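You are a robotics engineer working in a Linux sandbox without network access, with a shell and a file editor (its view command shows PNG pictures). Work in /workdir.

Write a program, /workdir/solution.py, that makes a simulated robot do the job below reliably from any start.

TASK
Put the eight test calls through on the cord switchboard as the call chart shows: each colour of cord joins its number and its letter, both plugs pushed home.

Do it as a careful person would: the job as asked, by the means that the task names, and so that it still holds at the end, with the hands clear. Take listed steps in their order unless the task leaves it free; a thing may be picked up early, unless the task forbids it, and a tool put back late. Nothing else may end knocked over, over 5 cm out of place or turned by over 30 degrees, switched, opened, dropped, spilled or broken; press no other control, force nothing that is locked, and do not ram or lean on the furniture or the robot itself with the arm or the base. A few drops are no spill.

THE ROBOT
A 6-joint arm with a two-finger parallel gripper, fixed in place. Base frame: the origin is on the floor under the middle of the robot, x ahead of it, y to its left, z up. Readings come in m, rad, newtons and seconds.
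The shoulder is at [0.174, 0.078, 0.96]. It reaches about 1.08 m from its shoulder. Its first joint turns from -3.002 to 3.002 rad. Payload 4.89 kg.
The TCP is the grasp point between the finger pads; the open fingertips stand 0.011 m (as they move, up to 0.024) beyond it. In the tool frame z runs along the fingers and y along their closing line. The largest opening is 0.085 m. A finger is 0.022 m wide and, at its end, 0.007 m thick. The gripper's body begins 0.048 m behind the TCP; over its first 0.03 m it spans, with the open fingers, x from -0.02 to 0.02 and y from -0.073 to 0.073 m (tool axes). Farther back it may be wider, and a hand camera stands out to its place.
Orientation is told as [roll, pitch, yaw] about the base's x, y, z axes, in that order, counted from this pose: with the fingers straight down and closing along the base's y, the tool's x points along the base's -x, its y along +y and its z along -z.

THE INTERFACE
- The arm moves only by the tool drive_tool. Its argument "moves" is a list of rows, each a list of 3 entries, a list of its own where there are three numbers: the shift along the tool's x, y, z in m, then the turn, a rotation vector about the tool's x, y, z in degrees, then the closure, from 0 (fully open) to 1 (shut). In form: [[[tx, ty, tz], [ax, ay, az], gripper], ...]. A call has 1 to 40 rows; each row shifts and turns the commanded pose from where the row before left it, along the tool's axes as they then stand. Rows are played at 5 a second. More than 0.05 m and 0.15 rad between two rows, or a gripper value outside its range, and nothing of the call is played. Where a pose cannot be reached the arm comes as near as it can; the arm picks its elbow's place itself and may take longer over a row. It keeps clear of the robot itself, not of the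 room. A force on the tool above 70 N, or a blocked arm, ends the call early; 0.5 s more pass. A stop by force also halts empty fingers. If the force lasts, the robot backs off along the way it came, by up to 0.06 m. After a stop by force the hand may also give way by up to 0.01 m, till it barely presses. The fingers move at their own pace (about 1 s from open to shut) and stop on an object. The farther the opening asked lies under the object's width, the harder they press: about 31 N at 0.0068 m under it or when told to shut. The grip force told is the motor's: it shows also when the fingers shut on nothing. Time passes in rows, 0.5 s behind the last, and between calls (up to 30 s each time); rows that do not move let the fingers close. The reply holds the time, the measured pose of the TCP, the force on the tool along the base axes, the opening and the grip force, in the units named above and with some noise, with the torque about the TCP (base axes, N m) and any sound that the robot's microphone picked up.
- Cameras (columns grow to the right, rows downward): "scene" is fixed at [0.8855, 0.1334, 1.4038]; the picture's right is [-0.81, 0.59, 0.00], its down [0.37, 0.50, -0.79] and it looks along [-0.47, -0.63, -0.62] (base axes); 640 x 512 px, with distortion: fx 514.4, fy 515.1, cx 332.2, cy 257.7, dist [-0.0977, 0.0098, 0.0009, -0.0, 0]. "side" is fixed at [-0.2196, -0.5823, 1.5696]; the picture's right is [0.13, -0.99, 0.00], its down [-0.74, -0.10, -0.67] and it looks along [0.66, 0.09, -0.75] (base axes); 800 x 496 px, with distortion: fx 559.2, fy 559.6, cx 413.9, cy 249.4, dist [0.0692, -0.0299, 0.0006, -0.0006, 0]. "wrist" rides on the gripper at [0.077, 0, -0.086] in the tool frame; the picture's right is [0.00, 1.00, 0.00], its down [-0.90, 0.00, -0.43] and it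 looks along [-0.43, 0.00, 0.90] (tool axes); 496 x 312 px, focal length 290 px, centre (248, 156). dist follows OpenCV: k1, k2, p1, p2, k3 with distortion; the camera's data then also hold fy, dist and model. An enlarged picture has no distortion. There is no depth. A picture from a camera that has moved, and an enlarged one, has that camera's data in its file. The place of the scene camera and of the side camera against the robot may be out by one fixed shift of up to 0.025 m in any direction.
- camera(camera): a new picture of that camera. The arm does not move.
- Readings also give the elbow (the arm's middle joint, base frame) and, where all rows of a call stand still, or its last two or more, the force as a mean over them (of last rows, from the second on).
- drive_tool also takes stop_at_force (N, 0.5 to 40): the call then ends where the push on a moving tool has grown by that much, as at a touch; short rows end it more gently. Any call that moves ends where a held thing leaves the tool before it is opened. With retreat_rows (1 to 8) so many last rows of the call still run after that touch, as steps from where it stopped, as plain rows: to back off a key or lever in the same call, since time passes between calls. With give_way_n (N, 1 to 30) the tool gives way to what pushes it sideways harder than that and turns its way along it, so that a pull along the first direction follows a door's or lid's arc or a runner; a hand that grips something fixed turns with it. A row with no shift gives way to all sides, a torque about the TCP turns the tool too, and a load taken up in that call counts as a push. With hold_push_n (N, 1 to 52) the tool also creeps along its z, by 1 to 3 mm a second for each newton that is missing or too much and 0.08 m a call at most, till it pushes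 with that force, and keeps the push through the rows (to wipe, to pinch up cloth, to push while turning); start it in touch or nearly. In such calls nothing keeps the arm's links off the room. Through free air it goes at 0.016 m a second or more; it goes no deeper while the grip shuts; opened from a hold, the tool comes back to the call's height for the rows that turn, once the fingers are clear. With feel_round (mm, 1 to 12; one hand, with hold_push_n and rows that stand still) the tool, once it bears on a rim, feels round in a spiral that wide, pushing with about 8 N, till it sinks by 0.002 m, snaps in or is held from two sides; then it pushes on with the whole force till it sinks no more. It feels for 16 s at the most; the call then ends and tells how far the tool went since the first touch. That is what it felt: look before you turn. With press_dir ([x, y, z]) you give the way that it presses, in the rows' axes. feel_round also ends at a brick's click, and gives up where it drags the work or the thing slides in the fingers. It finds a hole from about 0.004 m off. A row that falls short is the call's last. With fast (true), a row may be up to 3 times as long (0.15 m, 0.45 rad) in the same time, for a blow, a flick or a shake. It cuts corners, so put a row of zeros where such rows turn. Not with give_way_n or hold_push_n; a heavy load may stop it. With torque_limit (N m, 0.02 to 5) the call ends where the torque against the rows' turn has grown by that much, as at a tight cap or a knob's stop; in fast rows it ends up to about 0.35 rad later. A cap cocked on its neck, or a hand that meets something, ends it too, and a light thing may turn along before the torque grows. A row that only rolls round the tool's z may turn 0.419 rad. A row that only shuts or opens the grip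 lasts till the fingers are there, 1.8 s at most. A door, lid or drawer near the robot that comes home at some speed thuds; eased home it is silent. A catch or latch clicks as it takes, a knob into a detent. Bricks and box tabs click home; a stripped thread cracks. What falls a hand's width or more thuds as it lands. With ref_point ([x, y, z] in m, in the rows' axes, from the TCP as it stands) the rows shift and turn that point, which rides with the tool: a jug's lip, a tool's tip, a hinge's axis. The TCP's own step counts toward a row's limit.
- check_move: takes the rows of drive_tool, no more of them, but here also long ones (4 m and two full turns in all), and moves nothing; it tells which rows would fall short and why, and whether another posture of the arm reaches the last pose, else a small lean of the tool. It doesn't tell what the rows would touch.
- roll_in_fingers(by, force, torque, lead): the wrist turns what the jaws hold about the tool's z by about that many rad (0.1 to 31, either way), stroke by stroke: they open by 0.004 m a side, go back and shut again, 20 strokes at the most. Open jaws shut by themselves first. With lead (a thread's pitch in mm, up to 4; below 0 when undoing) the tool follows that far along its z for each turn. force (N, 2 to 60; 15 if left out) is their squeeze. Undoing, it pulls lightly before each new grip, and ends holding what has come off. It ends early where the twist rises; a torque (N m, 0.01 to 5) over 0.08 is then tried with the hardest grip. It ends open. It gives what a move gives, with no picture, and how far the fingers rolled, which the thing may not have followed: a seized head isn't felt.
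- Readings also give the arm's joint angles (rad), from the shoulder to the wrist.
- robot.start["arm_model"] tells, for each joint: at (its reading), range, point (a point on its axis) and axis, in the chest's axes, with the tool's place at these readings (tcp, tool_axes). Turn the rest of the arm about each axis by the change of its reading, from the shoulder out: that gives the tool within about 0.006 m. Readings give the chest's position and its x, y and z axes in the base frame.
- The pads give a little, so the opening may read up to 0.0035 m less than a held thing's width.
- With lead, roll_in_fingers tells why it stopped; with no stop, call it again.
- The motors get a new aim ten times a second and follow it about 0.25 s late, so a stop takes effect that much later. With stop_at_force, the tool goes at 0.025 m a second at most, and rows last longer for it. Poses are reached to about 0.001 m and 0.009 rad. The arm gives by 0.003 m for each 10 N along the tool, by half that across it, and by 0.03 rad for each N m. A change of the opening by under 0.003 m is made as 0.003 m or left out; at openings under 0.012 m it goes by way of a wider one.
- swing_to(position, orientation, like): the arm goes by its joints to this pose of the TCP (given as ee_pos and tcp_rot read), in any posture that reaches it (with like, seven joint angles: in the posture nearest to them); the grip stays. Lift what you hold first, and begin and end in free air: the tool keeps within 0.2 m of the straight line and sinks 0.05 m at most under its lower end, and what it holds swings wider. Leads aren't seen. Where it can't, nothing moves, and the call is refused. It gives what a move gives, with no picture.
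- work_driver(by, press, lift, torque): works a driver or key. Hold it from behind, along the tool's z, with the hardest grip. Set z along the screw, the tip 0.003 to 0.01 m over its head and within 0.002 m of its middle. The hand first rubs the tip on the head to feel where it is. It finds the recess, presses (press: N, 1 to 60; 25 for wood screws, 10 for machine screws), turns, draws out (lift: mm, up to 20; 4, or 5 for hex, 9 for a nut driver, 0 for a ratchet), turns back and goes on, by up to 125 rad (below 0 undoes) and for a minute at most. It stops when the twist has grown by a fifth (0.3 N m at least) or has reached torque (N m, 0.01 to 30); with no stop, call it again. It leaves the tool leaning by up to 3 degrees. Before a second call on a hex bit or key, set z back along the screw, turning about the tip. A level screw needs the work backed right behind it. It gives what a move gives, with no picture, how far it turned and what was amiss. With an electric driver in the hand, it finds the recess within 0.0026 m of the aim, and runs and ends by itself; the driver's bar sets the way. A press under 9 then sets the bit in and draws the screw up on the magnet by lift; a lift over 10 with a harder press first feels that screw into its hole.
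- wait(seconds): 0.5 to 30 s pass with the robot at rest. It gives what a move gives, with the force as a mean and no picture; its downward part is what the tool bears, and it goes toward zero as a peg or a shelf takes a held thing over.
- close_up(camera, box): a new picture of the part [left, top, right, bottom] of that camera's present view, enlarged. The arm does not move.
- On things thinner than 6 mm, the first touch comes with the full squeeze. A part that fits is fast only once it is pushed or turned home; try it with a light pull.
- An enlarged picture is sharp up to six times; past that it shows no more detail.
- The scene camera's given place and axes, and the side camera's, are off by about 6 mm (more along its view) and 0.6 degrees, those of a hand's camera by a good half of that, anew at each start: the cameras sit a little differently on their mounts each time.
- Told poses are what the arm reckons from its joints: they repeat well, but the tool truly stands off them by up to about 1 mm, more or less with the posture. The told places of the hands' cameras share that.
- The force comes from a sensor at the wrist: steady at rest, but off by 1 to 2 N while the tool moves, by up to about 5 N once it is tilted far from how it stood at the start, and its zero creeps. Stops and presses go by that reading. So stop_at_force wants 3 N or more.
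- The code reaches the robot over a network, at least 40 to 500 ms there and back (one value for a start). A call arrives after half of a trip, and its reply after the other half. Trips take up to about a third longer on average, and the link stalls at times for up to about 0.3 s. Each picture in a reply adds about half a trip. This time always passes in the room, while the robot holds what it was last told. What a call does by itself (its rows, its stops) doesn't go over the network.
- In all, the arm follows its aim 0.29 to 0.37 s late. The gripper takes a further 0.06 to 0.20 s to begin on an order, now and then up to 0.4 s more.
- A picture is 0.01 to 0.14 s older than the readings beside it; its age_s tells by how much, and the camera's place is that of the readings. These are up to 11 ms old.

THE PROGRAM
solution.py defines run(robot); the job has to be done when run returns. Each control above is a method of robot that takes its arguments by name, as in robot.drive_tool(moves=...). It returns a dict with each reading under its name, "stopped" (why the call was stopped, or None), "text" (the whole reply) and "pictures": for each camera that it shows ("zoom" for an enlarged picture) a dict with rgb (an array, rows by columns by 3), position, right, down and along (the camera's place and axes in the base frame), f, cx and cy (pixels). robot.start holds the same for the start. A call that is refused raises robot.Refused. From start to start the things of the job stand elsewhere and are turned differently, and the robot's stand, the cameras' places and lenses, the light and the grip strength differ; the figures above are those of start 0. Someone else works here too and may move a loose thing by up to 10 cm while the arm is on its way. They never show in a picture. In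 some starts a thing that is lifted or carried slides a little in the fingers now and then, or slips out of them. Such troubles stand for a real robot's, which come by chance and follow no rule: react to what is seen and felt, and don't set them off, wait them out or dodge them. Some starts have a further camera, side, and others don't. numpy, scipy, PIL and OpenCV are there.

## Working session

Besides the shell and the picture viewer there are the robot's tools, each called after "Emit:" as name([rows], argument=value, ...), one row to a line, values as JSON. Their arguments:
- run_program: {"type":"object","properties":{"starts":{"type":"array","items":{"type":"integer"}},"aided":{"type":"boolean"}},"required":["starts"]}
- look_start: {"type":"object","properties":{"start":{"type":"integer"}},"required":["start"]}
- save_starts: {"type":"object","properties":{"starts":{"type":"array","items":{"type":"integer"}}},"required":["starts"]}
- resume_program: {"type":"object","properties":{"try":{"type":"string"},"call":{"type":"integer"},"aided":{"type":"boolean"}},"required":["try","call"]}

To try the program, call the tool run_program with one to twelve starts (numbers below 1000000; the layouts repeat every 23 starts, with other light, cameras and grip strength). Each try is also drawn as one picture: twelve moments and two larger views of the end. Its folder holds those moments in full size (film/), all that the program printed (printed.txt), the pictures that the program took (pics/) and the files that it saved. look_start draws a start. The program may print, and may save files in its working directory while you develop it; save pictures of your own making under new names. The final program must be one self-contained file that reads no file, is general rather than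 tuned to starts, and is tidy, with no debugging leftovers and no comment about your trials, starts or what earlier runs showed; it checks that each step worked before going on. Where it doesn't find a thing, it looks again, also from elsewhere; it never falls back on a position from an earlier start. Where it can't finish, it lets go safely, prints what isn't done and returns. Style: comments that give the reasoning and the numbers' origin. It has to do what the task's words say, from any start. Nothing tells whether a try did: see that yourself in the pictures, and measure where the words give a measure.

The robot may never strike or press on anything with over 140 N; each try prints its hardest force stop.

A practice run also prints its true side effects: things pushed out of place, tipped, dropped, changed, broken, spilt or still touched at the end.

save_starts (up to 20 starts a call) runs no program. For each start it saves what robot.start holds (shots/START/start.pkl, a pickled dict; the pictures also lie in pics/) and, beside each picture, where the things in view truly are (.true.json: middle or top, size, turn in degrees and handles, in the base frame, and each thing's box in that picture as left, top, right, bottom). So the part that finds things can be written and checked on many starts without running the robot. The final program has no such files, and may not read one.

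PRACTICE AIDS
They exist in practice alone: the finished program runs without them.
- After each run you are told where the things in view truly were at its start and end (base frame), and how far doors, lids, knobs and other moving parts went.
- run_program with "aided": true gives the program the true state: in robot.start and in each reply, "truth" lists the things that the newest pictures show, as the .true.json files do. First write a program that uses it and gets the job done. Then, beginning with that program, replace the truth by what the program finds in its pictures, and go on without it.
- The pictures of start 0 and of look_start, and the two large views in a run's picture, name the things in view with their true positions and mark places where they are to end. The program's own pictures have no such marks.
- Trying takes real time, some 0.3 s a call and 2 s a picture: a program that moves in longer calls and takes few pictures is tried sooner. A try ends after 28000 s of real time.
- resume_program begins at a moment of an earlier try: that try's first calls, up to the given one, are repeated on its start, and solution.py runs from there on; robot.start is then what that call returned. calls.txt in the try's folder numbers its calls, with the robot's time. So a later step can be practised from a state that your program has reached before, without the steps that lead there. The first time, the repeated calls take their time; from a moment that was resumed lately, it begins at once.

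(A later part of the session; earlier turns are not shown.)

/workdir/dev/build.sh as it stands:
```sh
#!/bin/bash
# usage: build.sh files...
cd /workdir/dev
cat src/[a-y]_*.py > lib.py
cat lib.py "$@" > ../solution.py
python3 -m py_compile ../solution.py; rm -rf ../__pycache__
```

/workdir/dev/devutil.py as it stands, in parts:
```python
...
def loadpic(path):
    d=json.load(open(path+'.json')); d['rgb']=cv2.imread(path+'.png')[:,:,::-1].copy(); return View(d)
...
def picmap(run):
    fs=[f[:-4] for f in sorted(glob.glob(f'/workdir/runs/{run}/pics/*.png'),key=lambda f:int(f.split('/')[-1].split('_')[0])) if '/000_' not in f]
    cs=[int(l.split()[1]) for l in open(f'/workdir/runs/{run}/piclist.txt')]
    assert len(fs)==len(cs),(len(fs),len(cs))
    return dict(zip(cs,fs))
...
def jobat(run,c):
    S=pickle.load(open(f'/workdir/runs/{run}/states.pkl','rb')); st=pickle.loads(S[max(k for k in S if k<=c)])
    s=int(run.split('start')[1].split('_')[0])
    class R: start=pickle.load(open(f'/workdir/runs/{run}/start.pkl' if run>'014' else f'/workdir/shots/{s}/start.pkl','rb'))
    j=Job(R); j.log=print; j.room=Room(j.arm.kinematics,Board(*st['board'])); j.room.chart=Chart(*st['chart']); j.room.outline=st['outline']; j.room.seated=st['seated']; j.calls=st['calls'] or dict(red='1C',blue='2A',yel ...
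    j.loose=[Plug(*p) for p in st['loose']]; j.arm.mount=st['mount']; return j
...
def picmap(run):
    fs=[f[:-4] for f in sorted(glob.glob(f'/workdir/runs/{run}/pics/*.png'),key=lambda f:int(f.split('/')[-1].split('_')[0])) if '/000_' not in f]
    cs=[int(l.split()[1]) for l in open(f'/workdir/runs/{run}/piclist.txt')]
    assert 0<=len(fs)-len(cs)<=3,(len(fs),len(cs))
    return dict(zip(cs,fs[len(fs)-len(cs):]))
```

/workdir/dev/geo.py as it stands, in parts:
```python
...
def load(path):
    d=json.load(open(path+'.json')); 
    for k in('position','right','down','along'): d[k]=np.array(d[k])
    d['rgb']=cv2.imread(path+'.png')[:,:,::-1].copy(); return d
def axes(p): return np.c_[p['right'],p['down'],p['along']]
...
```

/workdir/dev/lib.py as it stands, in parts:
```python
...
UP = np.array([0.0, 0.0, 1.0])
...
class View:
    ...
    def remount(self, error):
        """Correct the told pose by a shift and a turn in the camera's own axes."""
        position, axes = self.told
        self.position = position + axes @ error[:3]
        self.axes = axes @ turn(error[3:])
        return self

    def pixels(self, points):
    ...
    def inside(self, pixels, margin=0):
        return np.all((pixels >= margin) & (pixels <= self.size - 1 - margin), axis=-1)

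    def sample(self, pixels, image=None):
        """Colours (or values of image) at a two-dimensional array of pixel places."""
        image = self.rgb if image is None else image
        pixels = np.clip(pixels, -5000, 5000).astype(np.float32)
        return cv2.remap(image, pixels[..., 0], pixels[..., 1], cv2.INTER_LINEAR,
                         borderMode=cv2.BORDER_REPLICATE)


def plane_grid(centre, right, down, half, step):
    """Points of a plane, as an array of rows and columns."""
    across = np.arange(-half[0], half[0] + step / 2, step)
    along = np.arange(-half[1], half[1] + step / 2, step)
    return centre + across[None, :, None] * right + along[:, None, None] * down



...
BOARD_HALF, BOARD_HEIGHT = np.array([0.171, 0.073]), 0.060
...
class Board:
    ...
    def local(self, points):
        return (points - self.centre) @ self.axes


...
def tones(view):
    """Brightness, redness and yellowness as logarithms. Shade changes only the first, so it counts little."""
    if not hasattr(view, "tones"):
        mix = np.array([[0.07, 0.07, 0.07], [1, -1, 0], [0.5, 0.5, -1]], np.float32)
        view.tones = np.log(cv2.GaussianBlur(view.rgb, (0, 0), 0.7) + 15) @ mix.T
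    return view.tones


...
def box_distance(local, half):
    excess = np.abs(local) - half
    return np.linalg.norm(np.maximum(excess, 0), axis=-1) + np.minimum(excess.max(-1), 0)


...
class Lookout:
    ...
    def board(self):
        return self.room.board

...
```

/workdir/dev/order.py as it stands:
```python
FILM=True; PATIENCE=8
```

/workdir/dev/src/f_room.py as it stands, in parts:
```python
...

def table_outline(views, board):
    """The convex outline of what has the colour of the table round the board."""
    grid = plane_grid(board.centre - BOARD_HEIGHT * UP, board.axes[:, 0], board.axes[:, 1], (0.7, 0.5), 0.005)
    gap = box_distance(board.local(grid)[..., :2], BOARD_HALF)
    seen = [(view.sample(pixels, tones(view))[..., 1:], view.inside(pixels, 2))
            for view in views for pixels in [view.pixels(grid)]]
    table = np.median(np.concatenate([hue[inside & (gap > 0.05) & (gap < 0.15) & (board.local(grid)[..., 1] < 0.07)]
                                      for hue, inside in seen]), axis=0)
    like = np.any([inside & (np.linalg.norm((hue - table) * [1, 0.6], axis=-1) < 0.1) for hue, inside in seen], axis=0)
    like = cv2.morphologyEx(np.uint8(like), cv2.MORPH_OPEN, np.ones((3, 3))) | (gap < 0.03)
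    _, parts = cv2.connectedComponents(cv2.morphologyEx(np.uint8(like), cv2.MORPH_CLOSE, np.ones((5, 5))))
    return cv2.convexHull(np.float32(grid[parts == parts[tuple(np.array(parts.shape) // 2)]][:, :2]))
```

```bash
cd /workdir/dev; cat src/i_job.py; cat t42.py t41.py devutil.py pm.py tr.sh resume.py
```

```text
# ---------------------------------------------------------------- handling

HANG = 0.34        # with one plug's tip this high, the other just dangles clear of the table
LOOP = 0.23        # no loop of a seated cord reaches further from its jacks
SNAG = 12          # N; a cord's own pull is under 1 N, but the reading drifts by up to 7 N as the hand turns
TURN = 4           # after so many failures with one cord the others get their turn
PATIENCE = 24      # and after so many it is given up
PROUD, NO_PLUG = 0.0016, -0.007   # a touch reads within 1 mm of zero on a plug that is home; a cord is 4 mm thick
# Where to try for the jack, ahead and aside in mm. Its mouth takes a pin from 2.5 mm off.
TAPS = ((0, 0), (0, 0), (3, 0), (-3, 0), (0, 3), (0, -3), (6, 0), (-6, 0))


class Job(Planner):
    """Makes the moves and checks each."""

    def __init__(self, robot):
        super().__init__(robot)
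        self.origin = None      # where the plug in the fingers was taken
        self.proud = {}         # jack: how far its plug stands out

    def carry(self, *poses, step=0.025, **options):
        width = self.arm.width
        if not self.follow(*poses, step=step, **options):
            raise Setback("the plug left the fingers or its cord was caught")
        if self.arm.width < width - 0.002:
            raise Setback("the plug slid out of the pads")

    def among_cords(self):
        """Whether the loop of a seated cord could have caught on the hand."""
        return any(np.linalg.norm(self.board.jack(jack) - self.arm.position) < LOOP for jack in self.room.seated)

    def lift(self, height):
        """Raise the held plug; among seated cords, by feel."""
        self.carry(*self.way_up(height)[1:], **({"stop_at_force": SNAG} if self.among_cords() else {}))

    def withdraw(self, back=0.0):
        """Draw the empty hand back along its fingers, so that a cord slips out from between them, and up, by feel.

        A loop that has caught on a finger drops off when the hand follows its pull with the fingers down."""
        arm = self.arm
        for _ in range(6):
            if not self.among_cords():
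                return
            force, behind = arm.force, self.room.in_reach(arm.pose.shifted(-back * arm.pose.axes[:, 2]))
            if self.follow(*self.way_up(LOOP + BOARD_HEIGHT, behind), stop_at_force=SNAG):
                return
            back, pull = 0, heading(arm.force - force) + self.random.normal(0, 0.3)
            self.log("SNAG", self.board.local(arm.position), self.board.axes.T @ (arm.force - force))
            self.film(arm.position, 0.12)
            slack = Pose(arm.position + 0.08 * level(pull), arm.pose.yaw + self.random.normal(0, 0.4), 0)
            self.follow(self.room.aloft(slack, 0.16), stop_at_force=SNAG)

    def pick(self, grasp, opening):
        """Take hold of a plug after a last look at it, and tell how it then sits in the fingers."""
        arm, plug = self.arm, grasp.plug
        arm.opening = max(opening, NARROW)
        self.travel(self.before(self.grasp_pose(grasp)))
        arm.settle(arm.pose)
        seen = fit_plug([arm.zoom(plug.at(np.array([-0.015, 0.085])))], plug, on_a_level(0.0025, 0.05))
        self.log("pregrasp", (seen.middle - plug.middle) * 1000, "%.1f q %.2f" % (np.degrees(seen.yaw - plug.yaw), seen.quality))
        if seen.quality < 0.35:
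            raise Setback("the plug is no longer where it was")
        if opening < NARROW:
            arm.grip(opening)
        # A grip that is too wide by a cord's thickness has caught one that lies under the plug: try above it.
        for raised in (0, 0.0032):
            grasp = Grasp(seen, grasp.lean, self.room.floor(seen.middle) + raised, grasp.skew, grasp.by_sleeve)
            pose = self.grasp_pose(grasp)
            arm.move(pose.shifted(0.016 * UP), step=0.02)
            arm.move(pose, step=0.004, stop_at_force=8)
            if arm.position[2] > pose.position[2] + 0.003:
                self.log("  high", (arm.position - pose.position) * 1000)
                arm.move(self.before(pose))
                raise Setback("the fingers came down on something")
            width = arm.grip(0)
            self.log("grip", width, arm.reading["gripper_force"])
            if grasp.widths[0] < width < grasp.widths[1]:
                self.origin = pose
                return grasp.hold
            arm.grip(opening)
            arm.move(self.before(pose))
            if not 0 < width - grasp.widths[1] < 0.005:
                break
        raise Setback("the fingers did not close on the plug alone")

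    def lay_down(self, pose):
        self.origin = None
        self.arm.move(self.before(pose), pose.shifted(0.001 * UP), step=0.005, stop_at_force=SNAG)
        self.arm.grip(NARROW)
        self.arm.move(self.before(self.arm.pose), step=0.02)
        self.withdraw()

    def let_go(self):
        """Put what is still in the fingers back where it came from, and open them."""
        if self.origin and self.arm.width > 0.002:
            with suppress(Setback):
                if np.linalg.norm(self.arm.position[:2] - self.origin.position[:2]) > 0.1:
                    self.travel(self.origin.shifted(0.06 * UP), 0.25)
            self.lay_down(self.origin)
        self.origin = None
        self.arm.grip(WIDE)
        self.withdraw()

    def gauge(self, planned, hold, jack, yaw):
        """The hold as a picture now shows it, and that picture. A plug may have slid or nodded on the way."""
        arm = self.arm
        tail, tip = arm.position + (hold.grip + np.outer([-0.017, GRIP + 0.015], hold.axis)) @ arm.axes.T
        view = arm.zoom(np.vstack([tail, around(tip, 0.012)]))
        surest = 0.65
        for guess, looseness in ((hold, 1), (planned, 1), (planned, 2)):
            share, grip, axis = see_held(view, arm.position + arm.axes @ guess.grip, arm.axes @ guess.axis, arm.axes[:, 1], looseness)
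            self.shares.append(round(share, 2))  # dev
            if share - 0.05 * (looseness - 1) > surest:
                surest, hold = share, Hold((grip - arm.position) @ arm.axes, axis @ arm.axes, hold.lean)
            if surest > 0.75:
                break
        # The hand makes up for a nod of over 3 degrees if it has the room.
        nodded = Hold(hold.grip, hold.axis, np.arctan2(hold.axis[2], hold.axis[0]))
        self.log_gauge(planned, hold, jack)  # dev
        return nodded if abs(nodded.lean - hold.lean) > 0.05 and self.fits_at(nodded, jack, yaw) else hold, view

    def shake_off(self, hold, jack, yaw):
        """Circle the pin just over the jack, so that no other cord is pinched under the barrel.

        A springy loop that the barrel has carried down slips off it, and a lying one is pushed away.
        At 0.018 m from the jack the barrel still leaves a cord's thickness to its neighbours."""
        centre = self.upright(hold, self.board.jack(jack) + 0.003 * UP, yaw)
        start = self.random.uniform(0, 2 * np.pi)
        way = [next((pose for part in (1, 0.7, 0.4) for pose in [centre.shifted(part * 0.018 * min(turns, 1) * level(start + 2 * np.pi * turns))]
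                     if self.room.clearance(pose, HELD) > 0.002), centre) for turns in np.linspace(0, 2, 32)]
        self.arm.move(centre.shifted(0.012 * UP), step=0.02)
        done = self.arm.move(*way, centre, step=0.01, stop_at_force=7)
        if not done: self.log("  SHAKE stopped", self.board.axes.T @ (self.arm.position - centre.position) * 1000, self.arm.force)  # dev

    def enter(self, planned, jack, yaw):
        """Get the pin into the jack; return the pose at which its tip is level with the board."""
        arm, hole = self.arm, self.board.jack(jack)
        # First in free air, for lower down other cords may hide the plug.
        hold, _ = self.gauge(planned, planned, jack, yaw)
        if self.room.seated:
            self.shake_off(hold, jack, yaw)
        for ahead, aside in TAPS:
            arm.settle(self.upright(hold, hole + 0.015 * UP, yaw))
            if arm.width < HELD - 0.003:
                raise Setback("the plug slid out of the pads")
            hold, view = self.gauge(planned, hold, jack, yaw)
            # The ring in the same picture takes out the errors that both share; a grazing view of it is useless.
            ring = ring_centre(view, hole, 0.005) if unit(view.position - hole)[2] > 0.35 else None
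            if ring is not None:
                hole = view.on_level(ring, self.board.top)[0]
            mouth = self.upright(hold, hole + 0.001 * (ahead * level(yaw) + aside * level(yaw + np.pi / 2)), yaw)
            # Once the tip is in, bringing the fingers over the hole straightens a slanting plug.
            lined = mouth.shifted(GRIP * (mouth.axes @ hold.axis) * [1, 1, 0])
            arm.move(mouth.shifted(0.006 * UP), mouth.shifted(-0.004 * UP), lined.shifted(-0.012 * UP), step=0.0025, stop_at_force=7)
            sunk = mouth.position[2] - arm.position[2]
            self.log("enter" if sunk > 0.006 else "MISS", round(sunk * 1000, 1), "ring", None if ring is None else (self.board.axes.T @ (hole - self.board.jack(jack)) * 1000)[:2])
            if sunk > 0.006:
                return lined
            arm.move(arm.pose.shifted(0.01 * UP), step=0.01)
        arm.move(arm.pose.shifted(0.06 * UP))
        raise Setback("the pin does not find the jack")

    def seat(self, hold, colour, jack, yaw):
        arm = self.arm
        mouth = self.enter(hold, jack, yaw)
        clicks = arm.clicks
        # The pads slide down the barrel at about 20 N, so the push aims well beyond home.
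        arm.move(mouth.shifted(-(PIN_LENGTH + 0.016) * UP), step=0.005, stop_at_force=35)
        self.log("push", round((mouth.position[2] - arm.position[2]) * 1000, 1), round(arm.force[2]), arm.reading.get("heard"), "lean %.0f" % np.degrees(hold.lean))
        arm.move(mouth.shifted((arm.position[2] - mouth.position[2]) * UP))
        arm.grip(RELEASED)
        self.origin = None
        self.room.seated[jack] = colour
        self.press_home(jack, latched=arm.clicks > clicks)
        if jack not in self.room.seated:
            raise Setback("the plug did not stay in its jack")

    def press_home(self, jack, latched=False):
        """Feel with the open hand, which is at this jack, whether its plug is home, stands proud or is not there.

        The fingertips go on the barrel's rear, round the cord. They press hard on a plug that has not clicked or stands proud.
        A click alone is no proof, for a plug also latches with another cord squashed under its barrel."""
        arm, here = self.arm, self.arm.pose
        rear = self.board.jack(jack) + (BARREL_END - PIN_LENGTH) * UP
        home = Pose(rear - here.axes @ (PAD_CORNER * [-1, 1, 1]), here.yaw, here.tilt)

        def push(force):
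            arm.settle(home.shifted(0.016 * UP))
            arm.grip(0.0085)
            # The arm gives by 1 mm for each 2 N, so it has to aim that much deeper.
            arm.move(home.shifted(-(0.008 + force / 2000) * UP), step=0.003, stop_at_force=force)
            height = arm.position[2] - home.position[2]
            self.log("PRESS" if force > 20 else "  touch", jack, self.board.axes.T @ (arm.position - home.position) * 1000, arm.reading.get("heard"), arm.width)
            arm.move(home.shifted(height * UP))
            arm.grip(RELEASED)
            return height

        high = push(5)
        for _ in range(3):
            if high < NO_PLUG or latched and high < PROUD:
                break
            push(40)
            high, latched = push(5), True
        self.withdraw(0.09)
        self.proud.pop(jack, None)
        if high < NO_PLUG:
            del self.room.seated[jack]
        elif high > PROUD:
            self.proud[jack] = high

    def return_to(self, jack):
        """Bring the open hand to the plug that stands in this jack, and tell how it would grasp it there."""
        leans = self.lean_costs(jack) or {BEST_LEAN: 0}
        lean = min(leans, key=leans.get)
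        middle = self.board.jack(jack) + (self.proud.get(jack, 0) + BARREL_MIDDLE - PIN_LENGTH) * UP
        yaw = self.seat_yaw(self.usual_hold(lean), jack) or self.front
        grasp = Grasp(Plug([*middle, yaw, np.pi / 2], self.room.seated[jack]), lean, self.board.top)
        pose = self.grasp_pose(grasp).shifted(0.02 * UP)
        self.arm.opening = RELEASED
        self.travel(self.room.in_reach(pose.shifted(-0.06 * pose.axes[:, 2])), 0.25)
        self.arm.move(pose, step=0.02)
        return grasp

    def reseat(self, jack):
        """Draw out a plug that will not go home and seat it anew. One that holds fast is pressed again instead."""
        arm, grasp = self.arm, self.return_to(jack)
        pose, refuge = self.grasp_pose(grasp), self.parking(grasp, jack)[0]
        arm.move(pose, step=0.005, stop_at_force=8)
        # The board itself begins to lift at about 30 N.
        if abs(arm.grip(0) - HELD) < 0.001 and arm.move(pose.shifted(0.06 * UP), step=0.005, stop_at_force=20):
            del self.room.seated[jack], self.proud[jack]
            self.origin = refuge
            self.carry(pose.shifted(0.15 * UP))
            self.seat(grasp.hold, grasp.plug.colour, jack, grasp.yaw)
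        else:
            self.log("  reseat", arm.width, arm.force, (arm.position - pose.position) * 1000)
            arm.move(pose, step=0.005, stop_at_force=8)
            arm.grip(RELEASED)
            self.press_home(jack)

    def first_plug(self, grasp, opening, jack, landing):
        """Seat a cord's first plug, laying the other down at landing on the way."""
        hold = self.pick(grasp, opening)
        yaw = self.seat_yaw(hold, jack) or self.seat_yaw(grasp.hold, jack)

        def over(point, height):
            return self.upright(hold, np.append(point[:2], self.board.table + height), yaw)

        # The cord leaves the upright plug on the side away from the hand and hangs down 0.03 m from it.
        source, start, hole = grasp.plug.at(0.08), landing.tip + 0.03 * level(yaw), self.board.jack(jack)
        way = [over(source, HANG)]
        if self.room.distance(np.linspace(source, start, 20)).min() < 0.04:
            way += [over(source, HANG + 0.17), over(start, HANG + 0.17)]   # the dangling plug has to clear board and loops
        self.lift(LOOP + BOARD_HEIGHT)
        self.carry(*way, over(start, HANG))
        self.arm.rest(1.5)
        # Sinking while it moves off lays the far plug down with its tail to the jack. The lower, the less it is dragged.
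        height = 0.14 if self.room.seated else 0.10
        self.carry(over(start, 0.28), over(0.75 * start + 0.25 * hole, 0.19), over(0.3 * start + 0.7 * hole, height),
                   over(hole, height), step=0.02)
        self.loose = [plug for plug in self.loose if plug.colour != landing.colour] + [landing]
        self.seat(hold, landing.colour, jack, yaw)

    def second_plug(self, grasp, opening, jack):
        hold = self.pick(grasp, opening)
        yaw = self.seat_yaw(hold, jack) or self.seat_yaw(grasp.hold, jack)
        self.lift(0.22)
        self.carry(self.upright(hold, self.board.jack(jack) + 0.13 * UP, yaw))
        self.seat(hold, grasp.plug.colour, jack, yaw)
        self.loose.remove(grasp.plug)

    def fetch(self, grasp, opening, jack):
        """Lay a plug that cannot be taken straight to its jack where it can be."""
        down, laid = self.parking(grasp, jack)
        self.log("fetch to", self.board.local(laid.tip)[:2], round(np.degrees(wrap(laid.yaw - self.board.yaw))))
        self.pick(grasp, opening)
        height = 0.15 if self.room.distance(np.linspace(grasp.plug.middle, laid.middle, 10)).min() < 0.03 else 0.06
        self.lift(height)
        self.carry(self.room.aloft(down, height), stop_at_force=SNAG)
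        self.lay_down(down)
        self.loose = [plug for plug in self.loose if plug is not grasp.plug] + [laid]

    def step(self, colour):
        """Bring this colour's call one step further; tell whether one more plug was seated."""
        proud = [jack for jack in self.calls[colour] if jack in self.proud]
        if proud:
            self.failures[colour] += 1
            self.reseat(proud[0])
            return False
        known = sorted((plug.middle for plug in self.loose if plug.colour == colour), key=lambda spot: self.board.local(spot)[1])
        if known and np.linalg.norm(known[0] - known[-1]) > 0.1:
            known = [known[self.failures[colour] % 2]]
        plugs = self.locate(colour, np.mean(known, axis=0)) if known else []
        self.log("located", colour, [(self.board.local(p.tip)[:2].round(3).tolist(), round(np.degrees(wrap(p.yaw - self.board.yaw))), round(np.degrees(p.dip))) for p in plugs])
        if not plugs:
            self.survey()
            raise Setback(f"no loose {colour} plug in sight")
        plugs.sort(key=lambda plug: self.board.local(plug.middle)[1])
        jacks = self.open_jacks(colour)
        plans = [(1, None, jacks[0])]
        if len(jacks) == 2:
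            # Either jack may be served first. The letters' row is the easier for the second plug, hence the bonus.
            plans = [(merit + bonus, landing, first) for first, second, bonus in ((*jacks, 0.05), (*jacks[::-1], 0))
                     for merit, landing in [self.landing(colour, first, second)]]
            plans.sort(key=lambda plan: -plan[0])
            self.log("plans", [(p[2], round(p[0], 2), self.board.local(p[1].tip)[:2].round(2).tolist()) for p in plans])
        for merit, landing, jack in plans:
            direct = self.direct_grasp(plugs, jack) if merit > plans[0][0] - 0.15 else None
            if direct:
                self.log("direct", jack, np.degrees([direct[0].lean, direct[0].skew]), direct[1])
                if landing:
                    self.first_plug(*direct, jack, landing)
                else:
                    self.second_plug(*direct, jack)
                return True
        other = self.any_grasp(plugs[::-1])
        if other is None:
            raise Setback(f"no way to take hold of a {colour} plug")
        self.log("fetch", np.degrees([other[0].lean, other[0].skew]), other[1], "SLEEVE" * other[0].by_sleeve)
        self.fetch(*other, plans[0][2])
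        return False

    def undone(self):
        return [colour for colour, jacks in self.calls.items() if self.open_jacks(colour) or self.proud.keys() & jacks]

    def connect(self):
        """Work until every call is through or given up, and the inspection finds nothing more to do."""
        colour, inspected = None, False
        for _ in range(2 * len(JACKS) + len(self.calls) * PATIENCE):
            pending = [name for name in self.undone() if self.failures[name] < PATIENCE]
            if inspected and not pending:
                return
            seated = inspected = False
            try:
                self.check_furniture()
                if not pending:
                    for jack in self.not_shown_home(self.room.seated.keys() - self.proud.keys()):
                        self.return_to(jack)
                        self.press_home(jack)
                    inspected = True
                    continue
                if colour not in pending:
                    self.survey()
                    colour = min(pending, key=self.urgency)
                seated = self.step(colour)
            except (Setback, self.arm.robot.Refused, np.linalg.LinAlgError) as setback:
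                self.log("SETBACK", colour, setback)
                self.film(self.board.centre, 0.45)
                self.let_go()
            if not seated:
                self.failures[colour] += 1
                colour = colour if self.failures[colour] % TURN else None

    def prepare(self):
        """Find board and chart and read the calls; tell whether that worked in one of three goes."""
        for _ in range(3):
            try:
                self.sight_board()
                self.measure_board()
                self.read_calls()
                return True
            except Setback as setback:
                print(f"Looking again: {setback}.")
        return False


def run(robot):
    job = Job(robot)
    if not job.prepare():
        print("Not done: no call is put through, as the switchboard or its chart could not be made out.")
        return
    job.connect()
    job.let_go()
    with suppress(Setback):
        job.travel(job.room.aloft(job.arm.pose, CRUISE))
    undone = [f"{colour} {'-'.join(job.calls[colour])}" for colour in job.undone()]
    print(f"Not done: {', '.join(undone)}." if undone else "All eight calls are put through.")
from devutil import *
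import sys
ims=[]
for run in sys.argv[1:]:
    m=picmap(run); S=pickle.load(open(f'../runs/{run}/states.pkl','rb'))
    c0=min(k for k in S if pickle.loads(S[k])['outline'] is not None); j=jobat(run,c0)
    grid=plane_grid(j.board.centre-BOARD_HEIGHT*UP,-j.board.axes[:,0],j.board.axes[:,1],(0.75,0.55),0.003)
    im=np.zeros(grid.shape,np.float32); best=np.ones(grid.shape[:2])
    for c,f in m.items():
        if c<=c0 and c>20 and f.endswith('wrist'):
            v=loadpic(f).remount(j.arm.mount); p=v.pixels(grid); off=abs(2*p/v.size-1).max(-1); b=off<best; im[b]=v.sample(p)[b]; best[b]=off[b]
    px=lambda p:(int((0.75-j.board.local(np.append(p,0))[0])/0.003),int((0.55+j.board.local(np.append(p,0))[1])/0.003))
    cv2.polylines(im,[np.array([px(p) for p in j.room.outline[:,0]])],True,(255,0,255),1)
    cv2.putText(im,run,(3,14),0,0.5,(255,255,0),1); ims.append(im)
save('m0.png',ims,3)
from devutil import *
import sys,time
def draw(j,extra=(),S=700):
    im=np.full((int(0.8*S),int(1.1*S),3),255,np.uint8)
    def px(p):
        q=j.board.local(np.append(p[:2],0.8))[:2]; return (int((0.55-q[0])*S),int((q[1]+0.45)*S))
    cv2.polylines(im,[np.array([px(p) for p in j.room.outline[:,0]])],True,(0,150,150),1)
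    cv2.polylines(im,[np.array([px(p) for p in j.rectangle(j.board.centre,BOARD_HALF)[[0,1,3,2]]])],True,(90,50,0),2)
    c=j.room.chart; cv2.polylines(im,[np.array([px(c.at(np.array(p))) for p in ((-.211,0),(.211,0),(.211,.302),(-.211,.302))])],True,(100,100,100),2)
    for n in JACKS:
        cv2.circle(im,px(j.board.jack(n)),5,(0,0,0),-1 if n in j.room.seated else 1)
    cv2.circle(im,px(j.arm.kinematics.foot),10,(0,0,255),2)
    for p in j.loose: cv2.line(im,px(p.tip),px(p.at(0.074)),(0,0,0),3); cv2.circle(im,px(p.tip),4,(200,150,0),-1)
    for p,col in extra: cv2.line(im,px(p.tip),px(p.at(0.074)),col,2)
    return im
if __name__=='__main__':
    run=sys.argv[1]; ims=[]
    for spec in sys.argv[2:]:
        c,colour,first,second=spec.split(',')
        j=jobat(run,int(c)); j.room.seated[first]=colour; costs=j.lean_costs(second); ex=[]
        j.loose=[p for p in j.loose if p.colour!=colour]
        for yaw in j.board.yaw+np.radians(np.arange(0,360,7.5)):
            for reach in (0.2,0.25):
                pl=Plug([*(j.board.jack(first)-(BOARD_HEIGHT-BARREL_R)*UP+(reach-BARREL_MIDDLE)*level(yaw)),yaw,0],colour)
                if j.room.distance(pl.middle)<0.005: continue
                h=j.handiness(pl,costs); a=j.any_grasp([pl]) is not None
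                ex.append((pl,(0,170,0) if h>0.3 else (0,120,255) if a else (255,0,0)))
        ims.append(draw(j,ex)); cv2.putText(ims[-1],spec,(3,14),0,0.5,(0,0,0),1)
    save('m0.png',ims,2)
import pickle, numpy as np, cv2, json, glob
from lib import *
def mkview(t):
    rgb,told,focal,centre=t[:4]
    v=View(dict(rgb=rgb,position=told[0],right=told[1][:,0],down=told[1][:,1],along=told[1][:,2],f=focal[0],fy=focal[1],cx=centre[0]+.5,cy=centre[1]+.5))
    return v
def loadpic(path):
    d=json.load(open(path+'.json')); d['rgb']=cv2.imread(path+'.png')[:,:,::-1].copy(); return View(d)
def tile(ims,cols):
    H=max(i.shape[0] for i in ims); W=max(i.shape[1] for i in ims)
    rows=(len(ims)+cols-1)//cols
    out=np.zeros((H*rows,W*cols,3),np.uint8)
    for k,i in enumerate(ims):
        out[(k//cols)*H:(k//cols)*H+i.shape[0],(k%cols)*W:(k%cols)*W+i.shape[1]]=np.clip(i,0,255)
    return out
def save(name,ims,cols): cv2.imwrite(name,tile(ims,cols)[:,:,::-1])
np.set_printoptions(precision=4,suppress=True,linewidth=160)
S11=(1,3,4,5,6,9,11,12,16,18,19,21)
def load11(s):
    V,pose,mount=pickle.load(open(f'../runs/011_start{s}/views.pkl','rb'))
    return [mkview(v).remount(mount) for v in V],Board(*pose),mount
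def truth(s):
    out={}
    for f in glob.glob(f'../shots/{s}/pics/*.true.json'):
        for t in json.load(open(f))['things']:
            if 'plug' in t['name']: out[(t['name'].split()[0],tuple(t['centre']))]=t
    return [(k[0],t) for k,t in out.items()]
def runstate(run):
    pose,mount,foot,yaw=pickle.load(open(f'../runs/{run}/state.pkl','rb')); return Board(*pose),mount
def runpic(run,n,mount):
    f=glob.glob(f'../runs/{run}/pics/{n:03d}_*.png')[0][:-4]
    return loadpic(f).remount(mount)
def picmap(run):
    fs=[f[:-4] for f in sorted(glob.glob(f'/workdir/runs/{run}/pics/*.png'),key=lambda f:int(f.split('/')[-1].split('_')[0])) if '/000_' not in f]
    cs=[int(l.split()[1]) for l in open(f'/workdir/runs/{run}/piclist.txt')]
    assert len(fs)==len(cs),(len(fs),len(cs))
    return dict(zip(cs,fs))
def callpic(run,c):
    m=picmap(run); k=max(x for x in m if x<=c); return loadpic(m[k]).remount(jobat(run,c).arm.mount)
def jobat(run,c):
    S=pickle.load(open(f'/workdir/runs/{run}/states.pkl','rb')); st=pickle.loads(S[max(k for k in S if k<=c)])
    s=int(run.split('start')[1].split('_')[0])
    class R: start=pickle.load(open(f'/workdir/runs/{run}/start.pkl' if run>'014' else f'/workdir/shots/{s}/start.pkl','rb'))
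    j=Job(R); j.log=print; j.room=Room(j.arm.kinematics,Board(*st['board'])); j.room.chart=Chart(*st['chart']); j.room.outline=st['outline']; j.room.seated=st['seated']; j.calls=st['calls'] or dict(red='1C',blue='2A',yellow='3F',green='4B',white='5H',orange='6D',purple='7E',black='8G')
    j.loose=[Plug(*p) for p in st['loose']]; j.arm.mount=st['mount']; return j
def scatter(sets,title,W=420):
    im=np.full((W,W,3),255,np.uint8); A=np.vstack([s for s,_ in sets]); lo,hi=A.min(0),A.max(0)
    for s,c in sets:
        for p in s:
            q=(p-lo)/(hi-lo)*(W-40)+20; cv2.circle(im,(int(q[0]),int(W-q[1])),1,c,-1)
    cv2.putText(im,'%s x %.2f..%.2f y %.2f..%.2f'%(title,lo[0],hi[0],lo[1],hi[1]),(3,14),0,0.45,(0,0,0),1); return im
def picmap(run):
    fs=[f[:-4] for f in sorted(glob.glob(f'/workdir/runs/{run}/pics/*.png'),key=lambda f:int(f.split('/')[-1].split('_')[0])) if '/000_' not in f]
    cs=[int(l.split()[1]) for l in open(f'/workdir/runs/{run}/piclist.txt')]
    assert 0<=len(fs)-len(cs)<=3,(len(fs),len(cs))
    return dict(zip(cs,fs[len(fs)-len(cs):]))
from devutil import *
import sys
# pm.py cols width run:call,call ...
ims=[]
for a in sys.argv[3:]:
    run,cs=a.split(':'); m=picmap(run)
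    for c in cs.split(','):
        k=max(x for x in m if x<=int(c)); im=cv2.imread(m[k]+'.png')[:,:,::-1]; w=int(sys.argv[2])
        im=cv2.resize(im,(w,int(im.shape[0]*w/im.shape[1])),interpolation=cv2.INTER_AREA)
        cv2.putText(im,run.split('start')[1]+':%d'%k,(3,14),0,0.5,(255,255,0),1); ims.append(im)
save('m0.png',ims,int(sys.argv[1]))
#!/bin/bash
# trouble lines with context
for r in "$@"; do echo "== $r"; grep -v "raise\|pregrasp" /workdir/runs/$r/log.txt | grep -B${B:-3} -A${A:-0} "SETBACK\|call \|TAP" | cut -c1-165; done

def resumed(robot,RUN,CALL):
    S=pickle.load(open(f'/workdir/runs/{RUN}/states.pkl','rb')); st=pickle.loads(S[max(k for k in S if k<=CALL)])
    r=Counting(robot); now=robot.start; r.start=pickle.load(open(f'/workdir/runs/{RUN}/start.pkl','rb')); CALLS[0]=CALL
    j=Job(r); j.room=Room(j.arm.kinematics,Board(*st['board'])); j.room.chart=Chart(*st['chart']); j.room.outline=st['outline']; j.room.seated=st['seated']; j.calls=st['calls']
    j.loose=[Plug(*p) for p in st['loose']]; j.arm.mount=st['mount']
    j.arm.take(now); j.arm.aim=(j.arm.position,j.arm.axes); j.arm.opening=now['width'] if now['gripper_force']<5 else 0
    pickle.dump(r.start,open('start.pkl','wb'))
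    return j
```

```bash
cd /workdir/dev; python3 t42.py $(ls ../runs | grep ^029); python3 -c "
import cv2; im=cv2.imread('m0.png'); print(im.shape)"
```

```text
(1472, 1503, 3)
```

View /workdir/dev/m0.png

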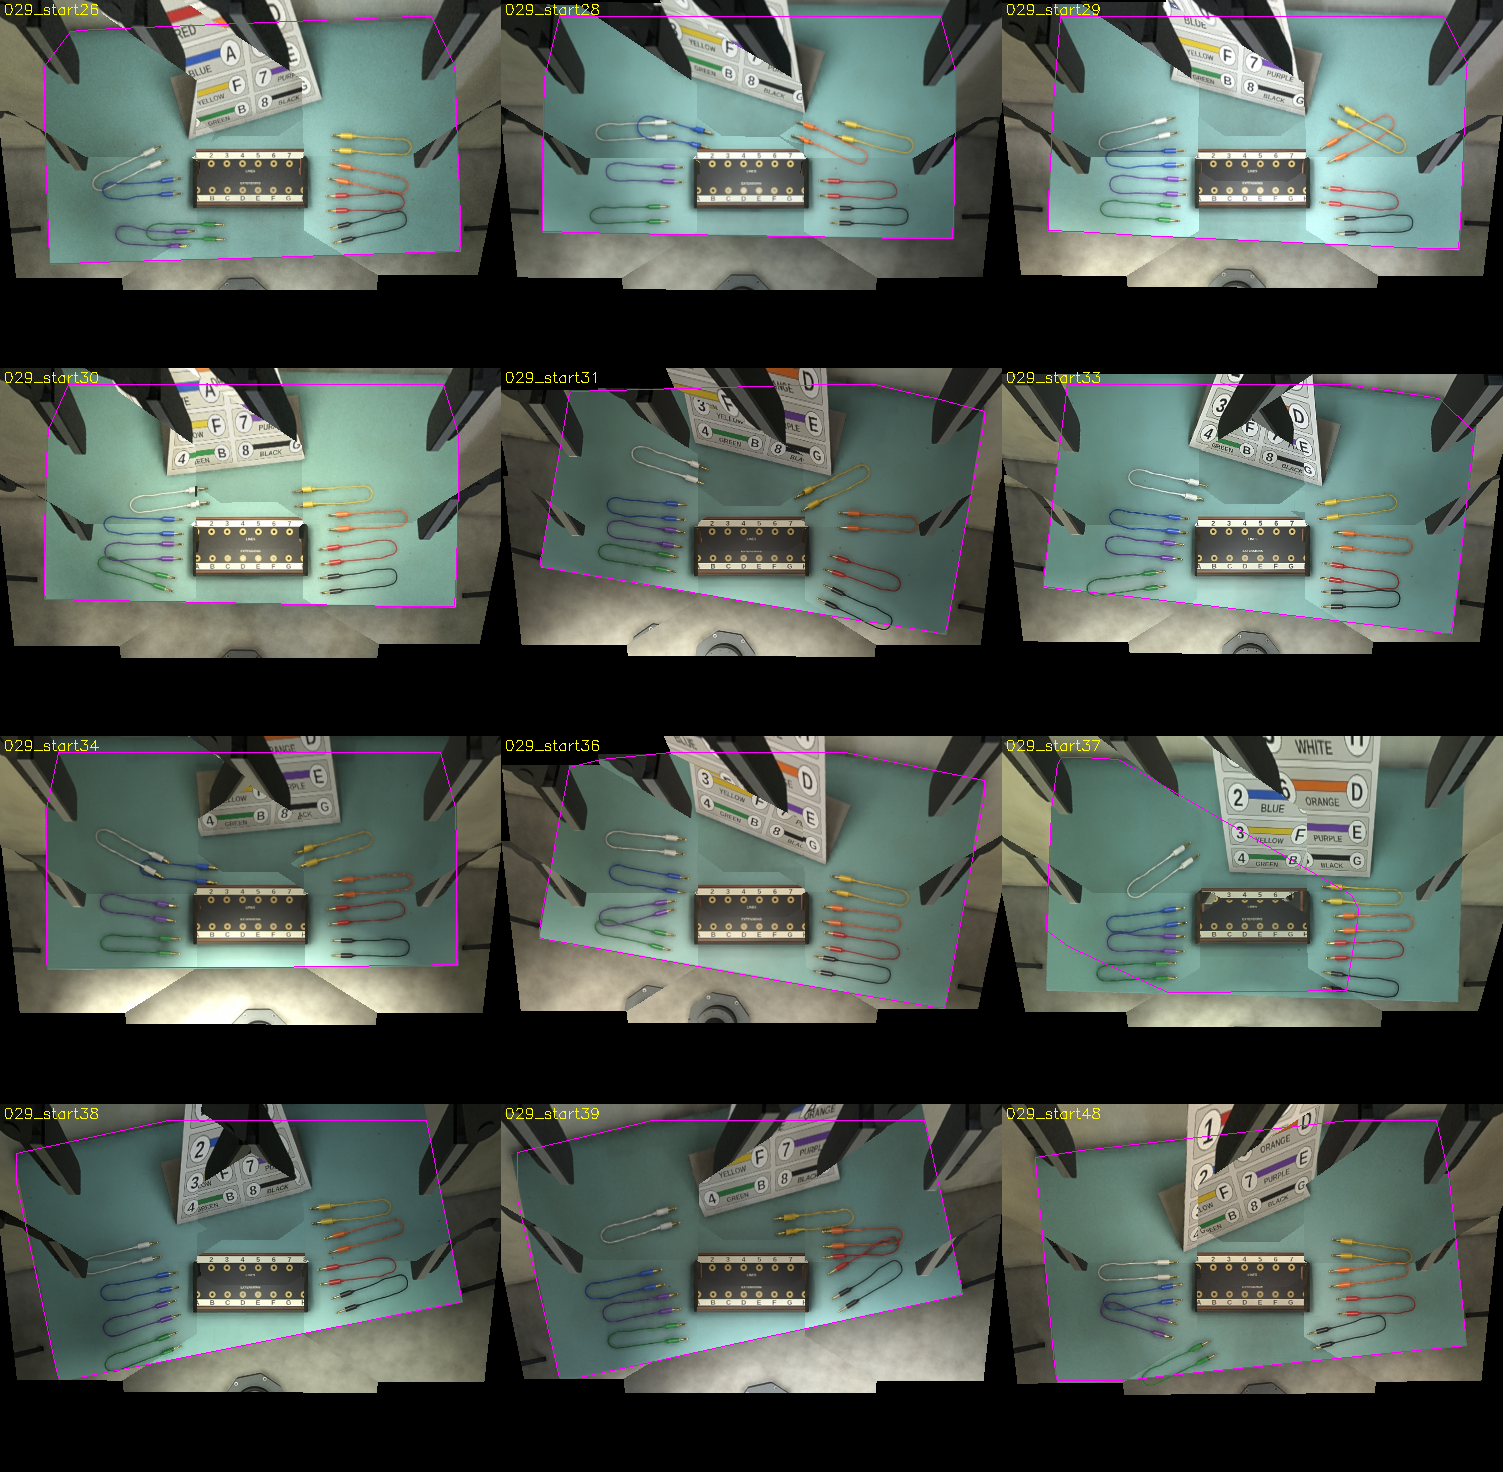

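```bash
cd /workdir/dev; cat > t43.py <<'E'
from devutil import *
import sys
def wides(run):
    m=picmap(run); S=pickle.load(open(f'../runs/{run}/states.pkl','rb'))
    c0=min(k for k in S if pickle.loads(S[k])['outline'] is not None); j=jobat(run,c0)
    return j,[loadpic(f).remount(j.arm.mount) for c,f in m.items() if 20<c<=c0 and f.endswith('wrist')][-6:]
if __name__=='__main__':
  for run in sys.argv[1:]:
    j,views=wides(run); board=j.board
    grid = plane_grid(board.centre - BOARD_HEIGHT * UP, board.axes[:, 0], board.axes[:, 1], (0.7, 0.5), 0.005)
    gap = box_distance(board.local(grid)[..., :2], BOARD_HALF); L=board.local(grid)
    seen = [(view.sample(pixels, tones(view))[..., 1:], view.inside(pixels, 2)) for view in views for pixels in [view.pixels(grid)]]
    H=np.concatenate([hue[inside & (gap > 0.05) & (gap < 0.15) & (L[..., 1] < 0.07)] for hue, inside in seen])
    T=np.concatenate([hue[inside & (abs(L[...,0])>0.25)&(abs(L[...,0])<0.55)&(L[..., 1] < 0.05)&(L[...,1]>-0.25)] for hue, inside in seen])
    F=np.concatenate([hue[inside & (L[..., 1] > 0.33)] for hue, inside in seen])
    print(run,len(views),np.median(H,0).round(2),'table',np.percentile(T,(20,50,80),axis=0).T.round(2).tolist(),'floor',np.percentile(F,(10,50,90),axis=0).T.round(2).tolist())
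E
python3 t43.py $(ls ../runs | grep ^029)
```

```text
Traceback (most recent call last):
  File "/workdir/dev/t43.py", line 16, in <module>
    print(run,len(views),np.median(H,0).round(2),'table',np.percentile(T,(20,50,80),axis=0).T.round(2).tolist(),'floor',np.percentile(F,(10,50,90),axis=0).T.round(2).tolist())
                                                                                                                        ~~~~~~~~~~~~~^^^^^^^^^^^^^^^^^^^^^
IndexError: index -1 is out of bounds for axis 0 with size 0
```

```bash
cd /workdir/dev; sed -i 's/(L\[..., 1\] > 0.33)/(L[..., 1] > 0.27)/' t43.py; python3 t43.py $(ls ../runs | grep ^029)
```

```text
029_start26 6 [-0.24 -0.06] table [[-0.28, -0.26, -0.19], [-0.08, -0.07, -0.02]] floor [[-0.03, -0.0, 0.01], [0.08, 0.11, 0.13]]
029_start28 6 [-0.25 -0.1 ] table [[-0.29, -0.27, -0.18], [-0.11, -0.1, -0.07]] floor [[-0.06, -0.02, -0.01], [-0.01, 0.07, 0.09]]
029_start29 6 [-0.23 -0.1 ] table [[-0.26, -0.25, -0.15], [-0.11, -0.1, -0.06]] floor [[-0.03, 0.0, 0.02], [0.04, 0.08, 0.14]]
029_start30 6 [-0.2   0.02] table [[-0.24, -0.22, -0.14], [-0.01, 0.01, 0.03]] floor [[0.0, 0.02, 0.04], [0.11, 0.16, 0.18]]
029_start31 6 [-0.2  -0.03] table [[-0.24, -0.22, -0.18], [-0.05, -0.04, -0.02]] floor [[-0.02, 0.02, 0.04], [0.04, 0.13, 0.16]]
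029_start33 6 [-0.26 -0.1 ] table [[-0.29, -0.28, -0.22], [-0.11, -0.1, -0.06]] floor [[-0.04, 0.0, 0.01], [0.03, 0.1, 0.12]]
029_start34 6 [-0.22 -0.03] table [[-0.25, -0.23, -0.1], [-0.05, -0.03, 0.02]] floor [[-0.02, 0.01, 0.03], [0.0, 0.13, 0.17]]
029_start36 6 [-0.19 -0.02] table [[-0.23, -0.21, -0.13], [-0.03, -0.01, 0.02]] floor [[-0.0, 0.04, 0.06], [0.06, 0.14, 0.17]]
029_start37 6 [-0.19  0.01] table [[-0.31, -0.3, -0.09], [-0.08, -0.06, 0.04]] floor [[-0.02, -0.01, -0.01], [0.12, 0.14, 0.15]]
029_start38 6 [-0.27 -0.11] table [[-0.3, -0.28, -0.19], [-0.12, -0.1, -0.04]] floor [[-0.06, -0.01, -0.0], [0.06, 0.13, 0.14]]
029_start39 6 [-0.21 -0.03] table [[-0.25, -0.23, -0.14], [-0.09, -0.05, -0.02]] floor [[-0.01, 0.01, 0.01], [0.05, 0.07, 0.08]]
029_start48 6 [-0.18 -0.01] table [[-0.23, -0.21, -0.13], [-0.03, -0.01, 0.03]] floor [[-0.02, 0.04, 0.06], [0.06, 0.15, 0.18]]
```

```bash
cd /workdir/dev; python3 - <<'E'
import re
p='src/f_room.py'; s=open(p).read()
a=s.index('def table_outline')
s=s[:a]+'''def table_outline(views, board):
    """The convex outline of what has the colour of the table beside the board."""
    grid = plane_grid(board.centre - BOARD_HEIGHT * UP, board.axes[:, 0], board.axes[:, 1], (0.7, 0.5), 0.005)
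    local = board.local(grid)[..., :2]
    beside = box_distance(abs(local + [0, 0.1]) - [0.38, 0], (0.15, 0.15)) < 0   # the chart never stands there
    seen = [(view.sample(pixels, tones(view))[..., 1:], view.inside(pixels, 2))
            for view in views for pixels in [view.pixels(grid)]]
    table = np.median(np.concatenate([hue[inside & beside] for hue, inside in seen]), axis=0)
    # Light and shade change the table's hue by up to 0.05, and the floor's is 0.25 away.
    like = np.any([inside & (np.linalg.norm((hue - table) * [1, 0.6], axis=-1) < 0.12) for hue, inside in seen], axis=0)
    like = cv2.morphologyEx(np.uint8(like), cv2.MORPH_OPEN, np.ones((3, 3))) | (box_distance(local, BOARD_HALF) < 0.03)
    _, parts = cv2.connectedComponents(cv2.morphologyEx(np.uint8(like), cv2.MORPH_CLOSE, np.ones((5, 5))))
    return cv2.convexHull(np.float32(grid[parts == parts[tuple(np.array(parts.shape) // 2)]][:, :2]))
'''
open(p,'w').write(s)
s=open('t42.py').read()
s=s.replace("j=jobat(run,c0)\n","j=jobat(run,c0)\n    import t43; j.room.outline=table_outline(t43.wides(run)[1],j.board)\n")
open('t42.py','w').write(s)
E
./build.sh order.py dbg.py; python3 t42.py $(ls ../runs | grep ^029); python3 -c "
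import cv2; im=cv2.imread('m0.png'); cv2.imwrite('m0.png',cv2.resize(im,None,fx=0.7,fy=0.7,interpolation=cv2.INTER_AREA))"; grep -v "raise" ../runs/029_start34/log.txt | awk -F'[[ ]' '$2>=280 && $2<=480' | cut -c1-190
```

```text
[286 t616] survey red0.79 red0.77 blu0.75 blu0.75 yel0.72 yel0.69 whi0.69 whi0.68 pur0.78 pur0.78 covered {'blue'}
[290 t624] located white [([0.237, -0.166], 154, 0), ([0.261, -0.123], 151, 0)]
[290 t624] plans [('5', np.float64(0.54), [0.11, -0.25]), ('H', np.float64(0.41), [-0.39, 0.06])]
[290 t624] direct H [14.0, 8.0] 0.03
[295 t637] pregrasp [0.73, 1.0, 0.0] 0.4 q 0.87
[298 t643] grip 0.0144 33.1
[304 t667]   gauge [0.71, 0.71, 0.76] [0.97, -2.01, -1.2] nod -0.5 true [-0.0, 0.0, 0.0]
[310 t683]   gauge [0.71, 0.71, 0.71] [2.93, -2.6, -1.14] nod 0.6 true [-0.2, -0.4, -0.6]
[311 t687] MISS 1.4 ring None
[316 t692]   gauge [0.76] [3.3, -2.46, -0.95] nod 1.2 true [0.5, -0.3, -0.5]
[317 t696] MISS 1.3 ring None
[322 t701]   gauge [0.76] [4.71, -2.82, -0.97] nod 2.3 true [0.6, -0.1, -0.7]
[323 t704] MISS 0.1 ring None
[328 t709]   gauge [0.81] [4.28, -2.33, -0.93] nod 1.8 true [0.2, -0.6, -1.1]
[329 t712] MISS 1.0 ring None
[334 t717]   gauge [0.71, 0.71, 0.71] [4.15, -3.17, -0.69] nod 2.3 true [0.2, -0.3, -0.3]
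[335 t721] MISS -0.3 ring None
[340 t726]   gauge [0.52, 0.52, 0.52] [4.15, -3.17, -0.69] nod 2.3 true [0.8, -0.1, -0.3]
[341 t730] MISS -0.1 ring None
[346 t734]   gauge [0.67, 0.52, 0.62] [5.01, -3.62, -0.83] nod 3.6 true [-0.1, 0.2, -1.0]
[347 t738] MISS 0.1 ring None
[352 t743]   gauge [0.62, 0.57, 0.62] [4.97, -3.56, -1.22] nod 3.6 true [-0.2, 0.1, -1.6]
[353 t747] MISS 0.2 ring None
[355 t749] SETBACK white the pin does not find the jack
[363 t772] furniture 0.93 0.6 chart 1.00
[367 t778] located white []
[385 t814] survey red0.80 red0.79 blu0.75 blu0.72 yel0.72 yel0.70 whi0.50 whi0.37 pur0.80 pur0.80 covered {'white', 'blue'}
[385 t814] SETBACK white no loose white plug in sight
[389 t822] furniture 0.93 0.3 chart 1.00
[393 t828] located white []
[411 t868] survey red0.81 red0.77 blu0.74 blu0.68 yel0.71 yel0.69 whi0.53 whi0.38 pur0.80 pur0.79 covered {'blue'}
[411 t868] SETBACK white no loose white plug in sight
[415 t877] furniture 0.93 0.3 chart 1.00
[419 t881] located white []
[437 t920] survey red0.75 red0.74 blu0.71 blu0.62 yel0.69 yel0.65 whi0.41 pur0.77 pur0.76 covered {'white', 'blue'}
[437 t920] SETBACK white no loose white plug in sight
[441 t928] furniture 0.94 0.3 chart 0.96
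[459 t967] survey red0.81 red0.78 blu0.74 blu0.70 yel0.68 yel0.68 whi0.52 whi0.44 pur0.80 pur0.79 covered {'white', 'blue'}
[463 t977] located yellow [([-0.129, -0.196], 17, 0), ([-0.142, -0.154], 17, 0)]
[463 t977] plans [('3', np.float64(0.44), [-0.12, -0.21]), ('F', np.float64(0.2), [-0.06, -0.22])]
[463 t977] fetch [-20.0, 0.0] 0.03 
[463 t977] fetch to [-0.13, -0.14] -3
[468 t987] pregrasp [0.62, -0.68, 0.0] -0.0 q 0.87
[471 t992] grip 0.0144 32.4
[479 t1019] furniture 0.93 0.2 chart 0.84
```

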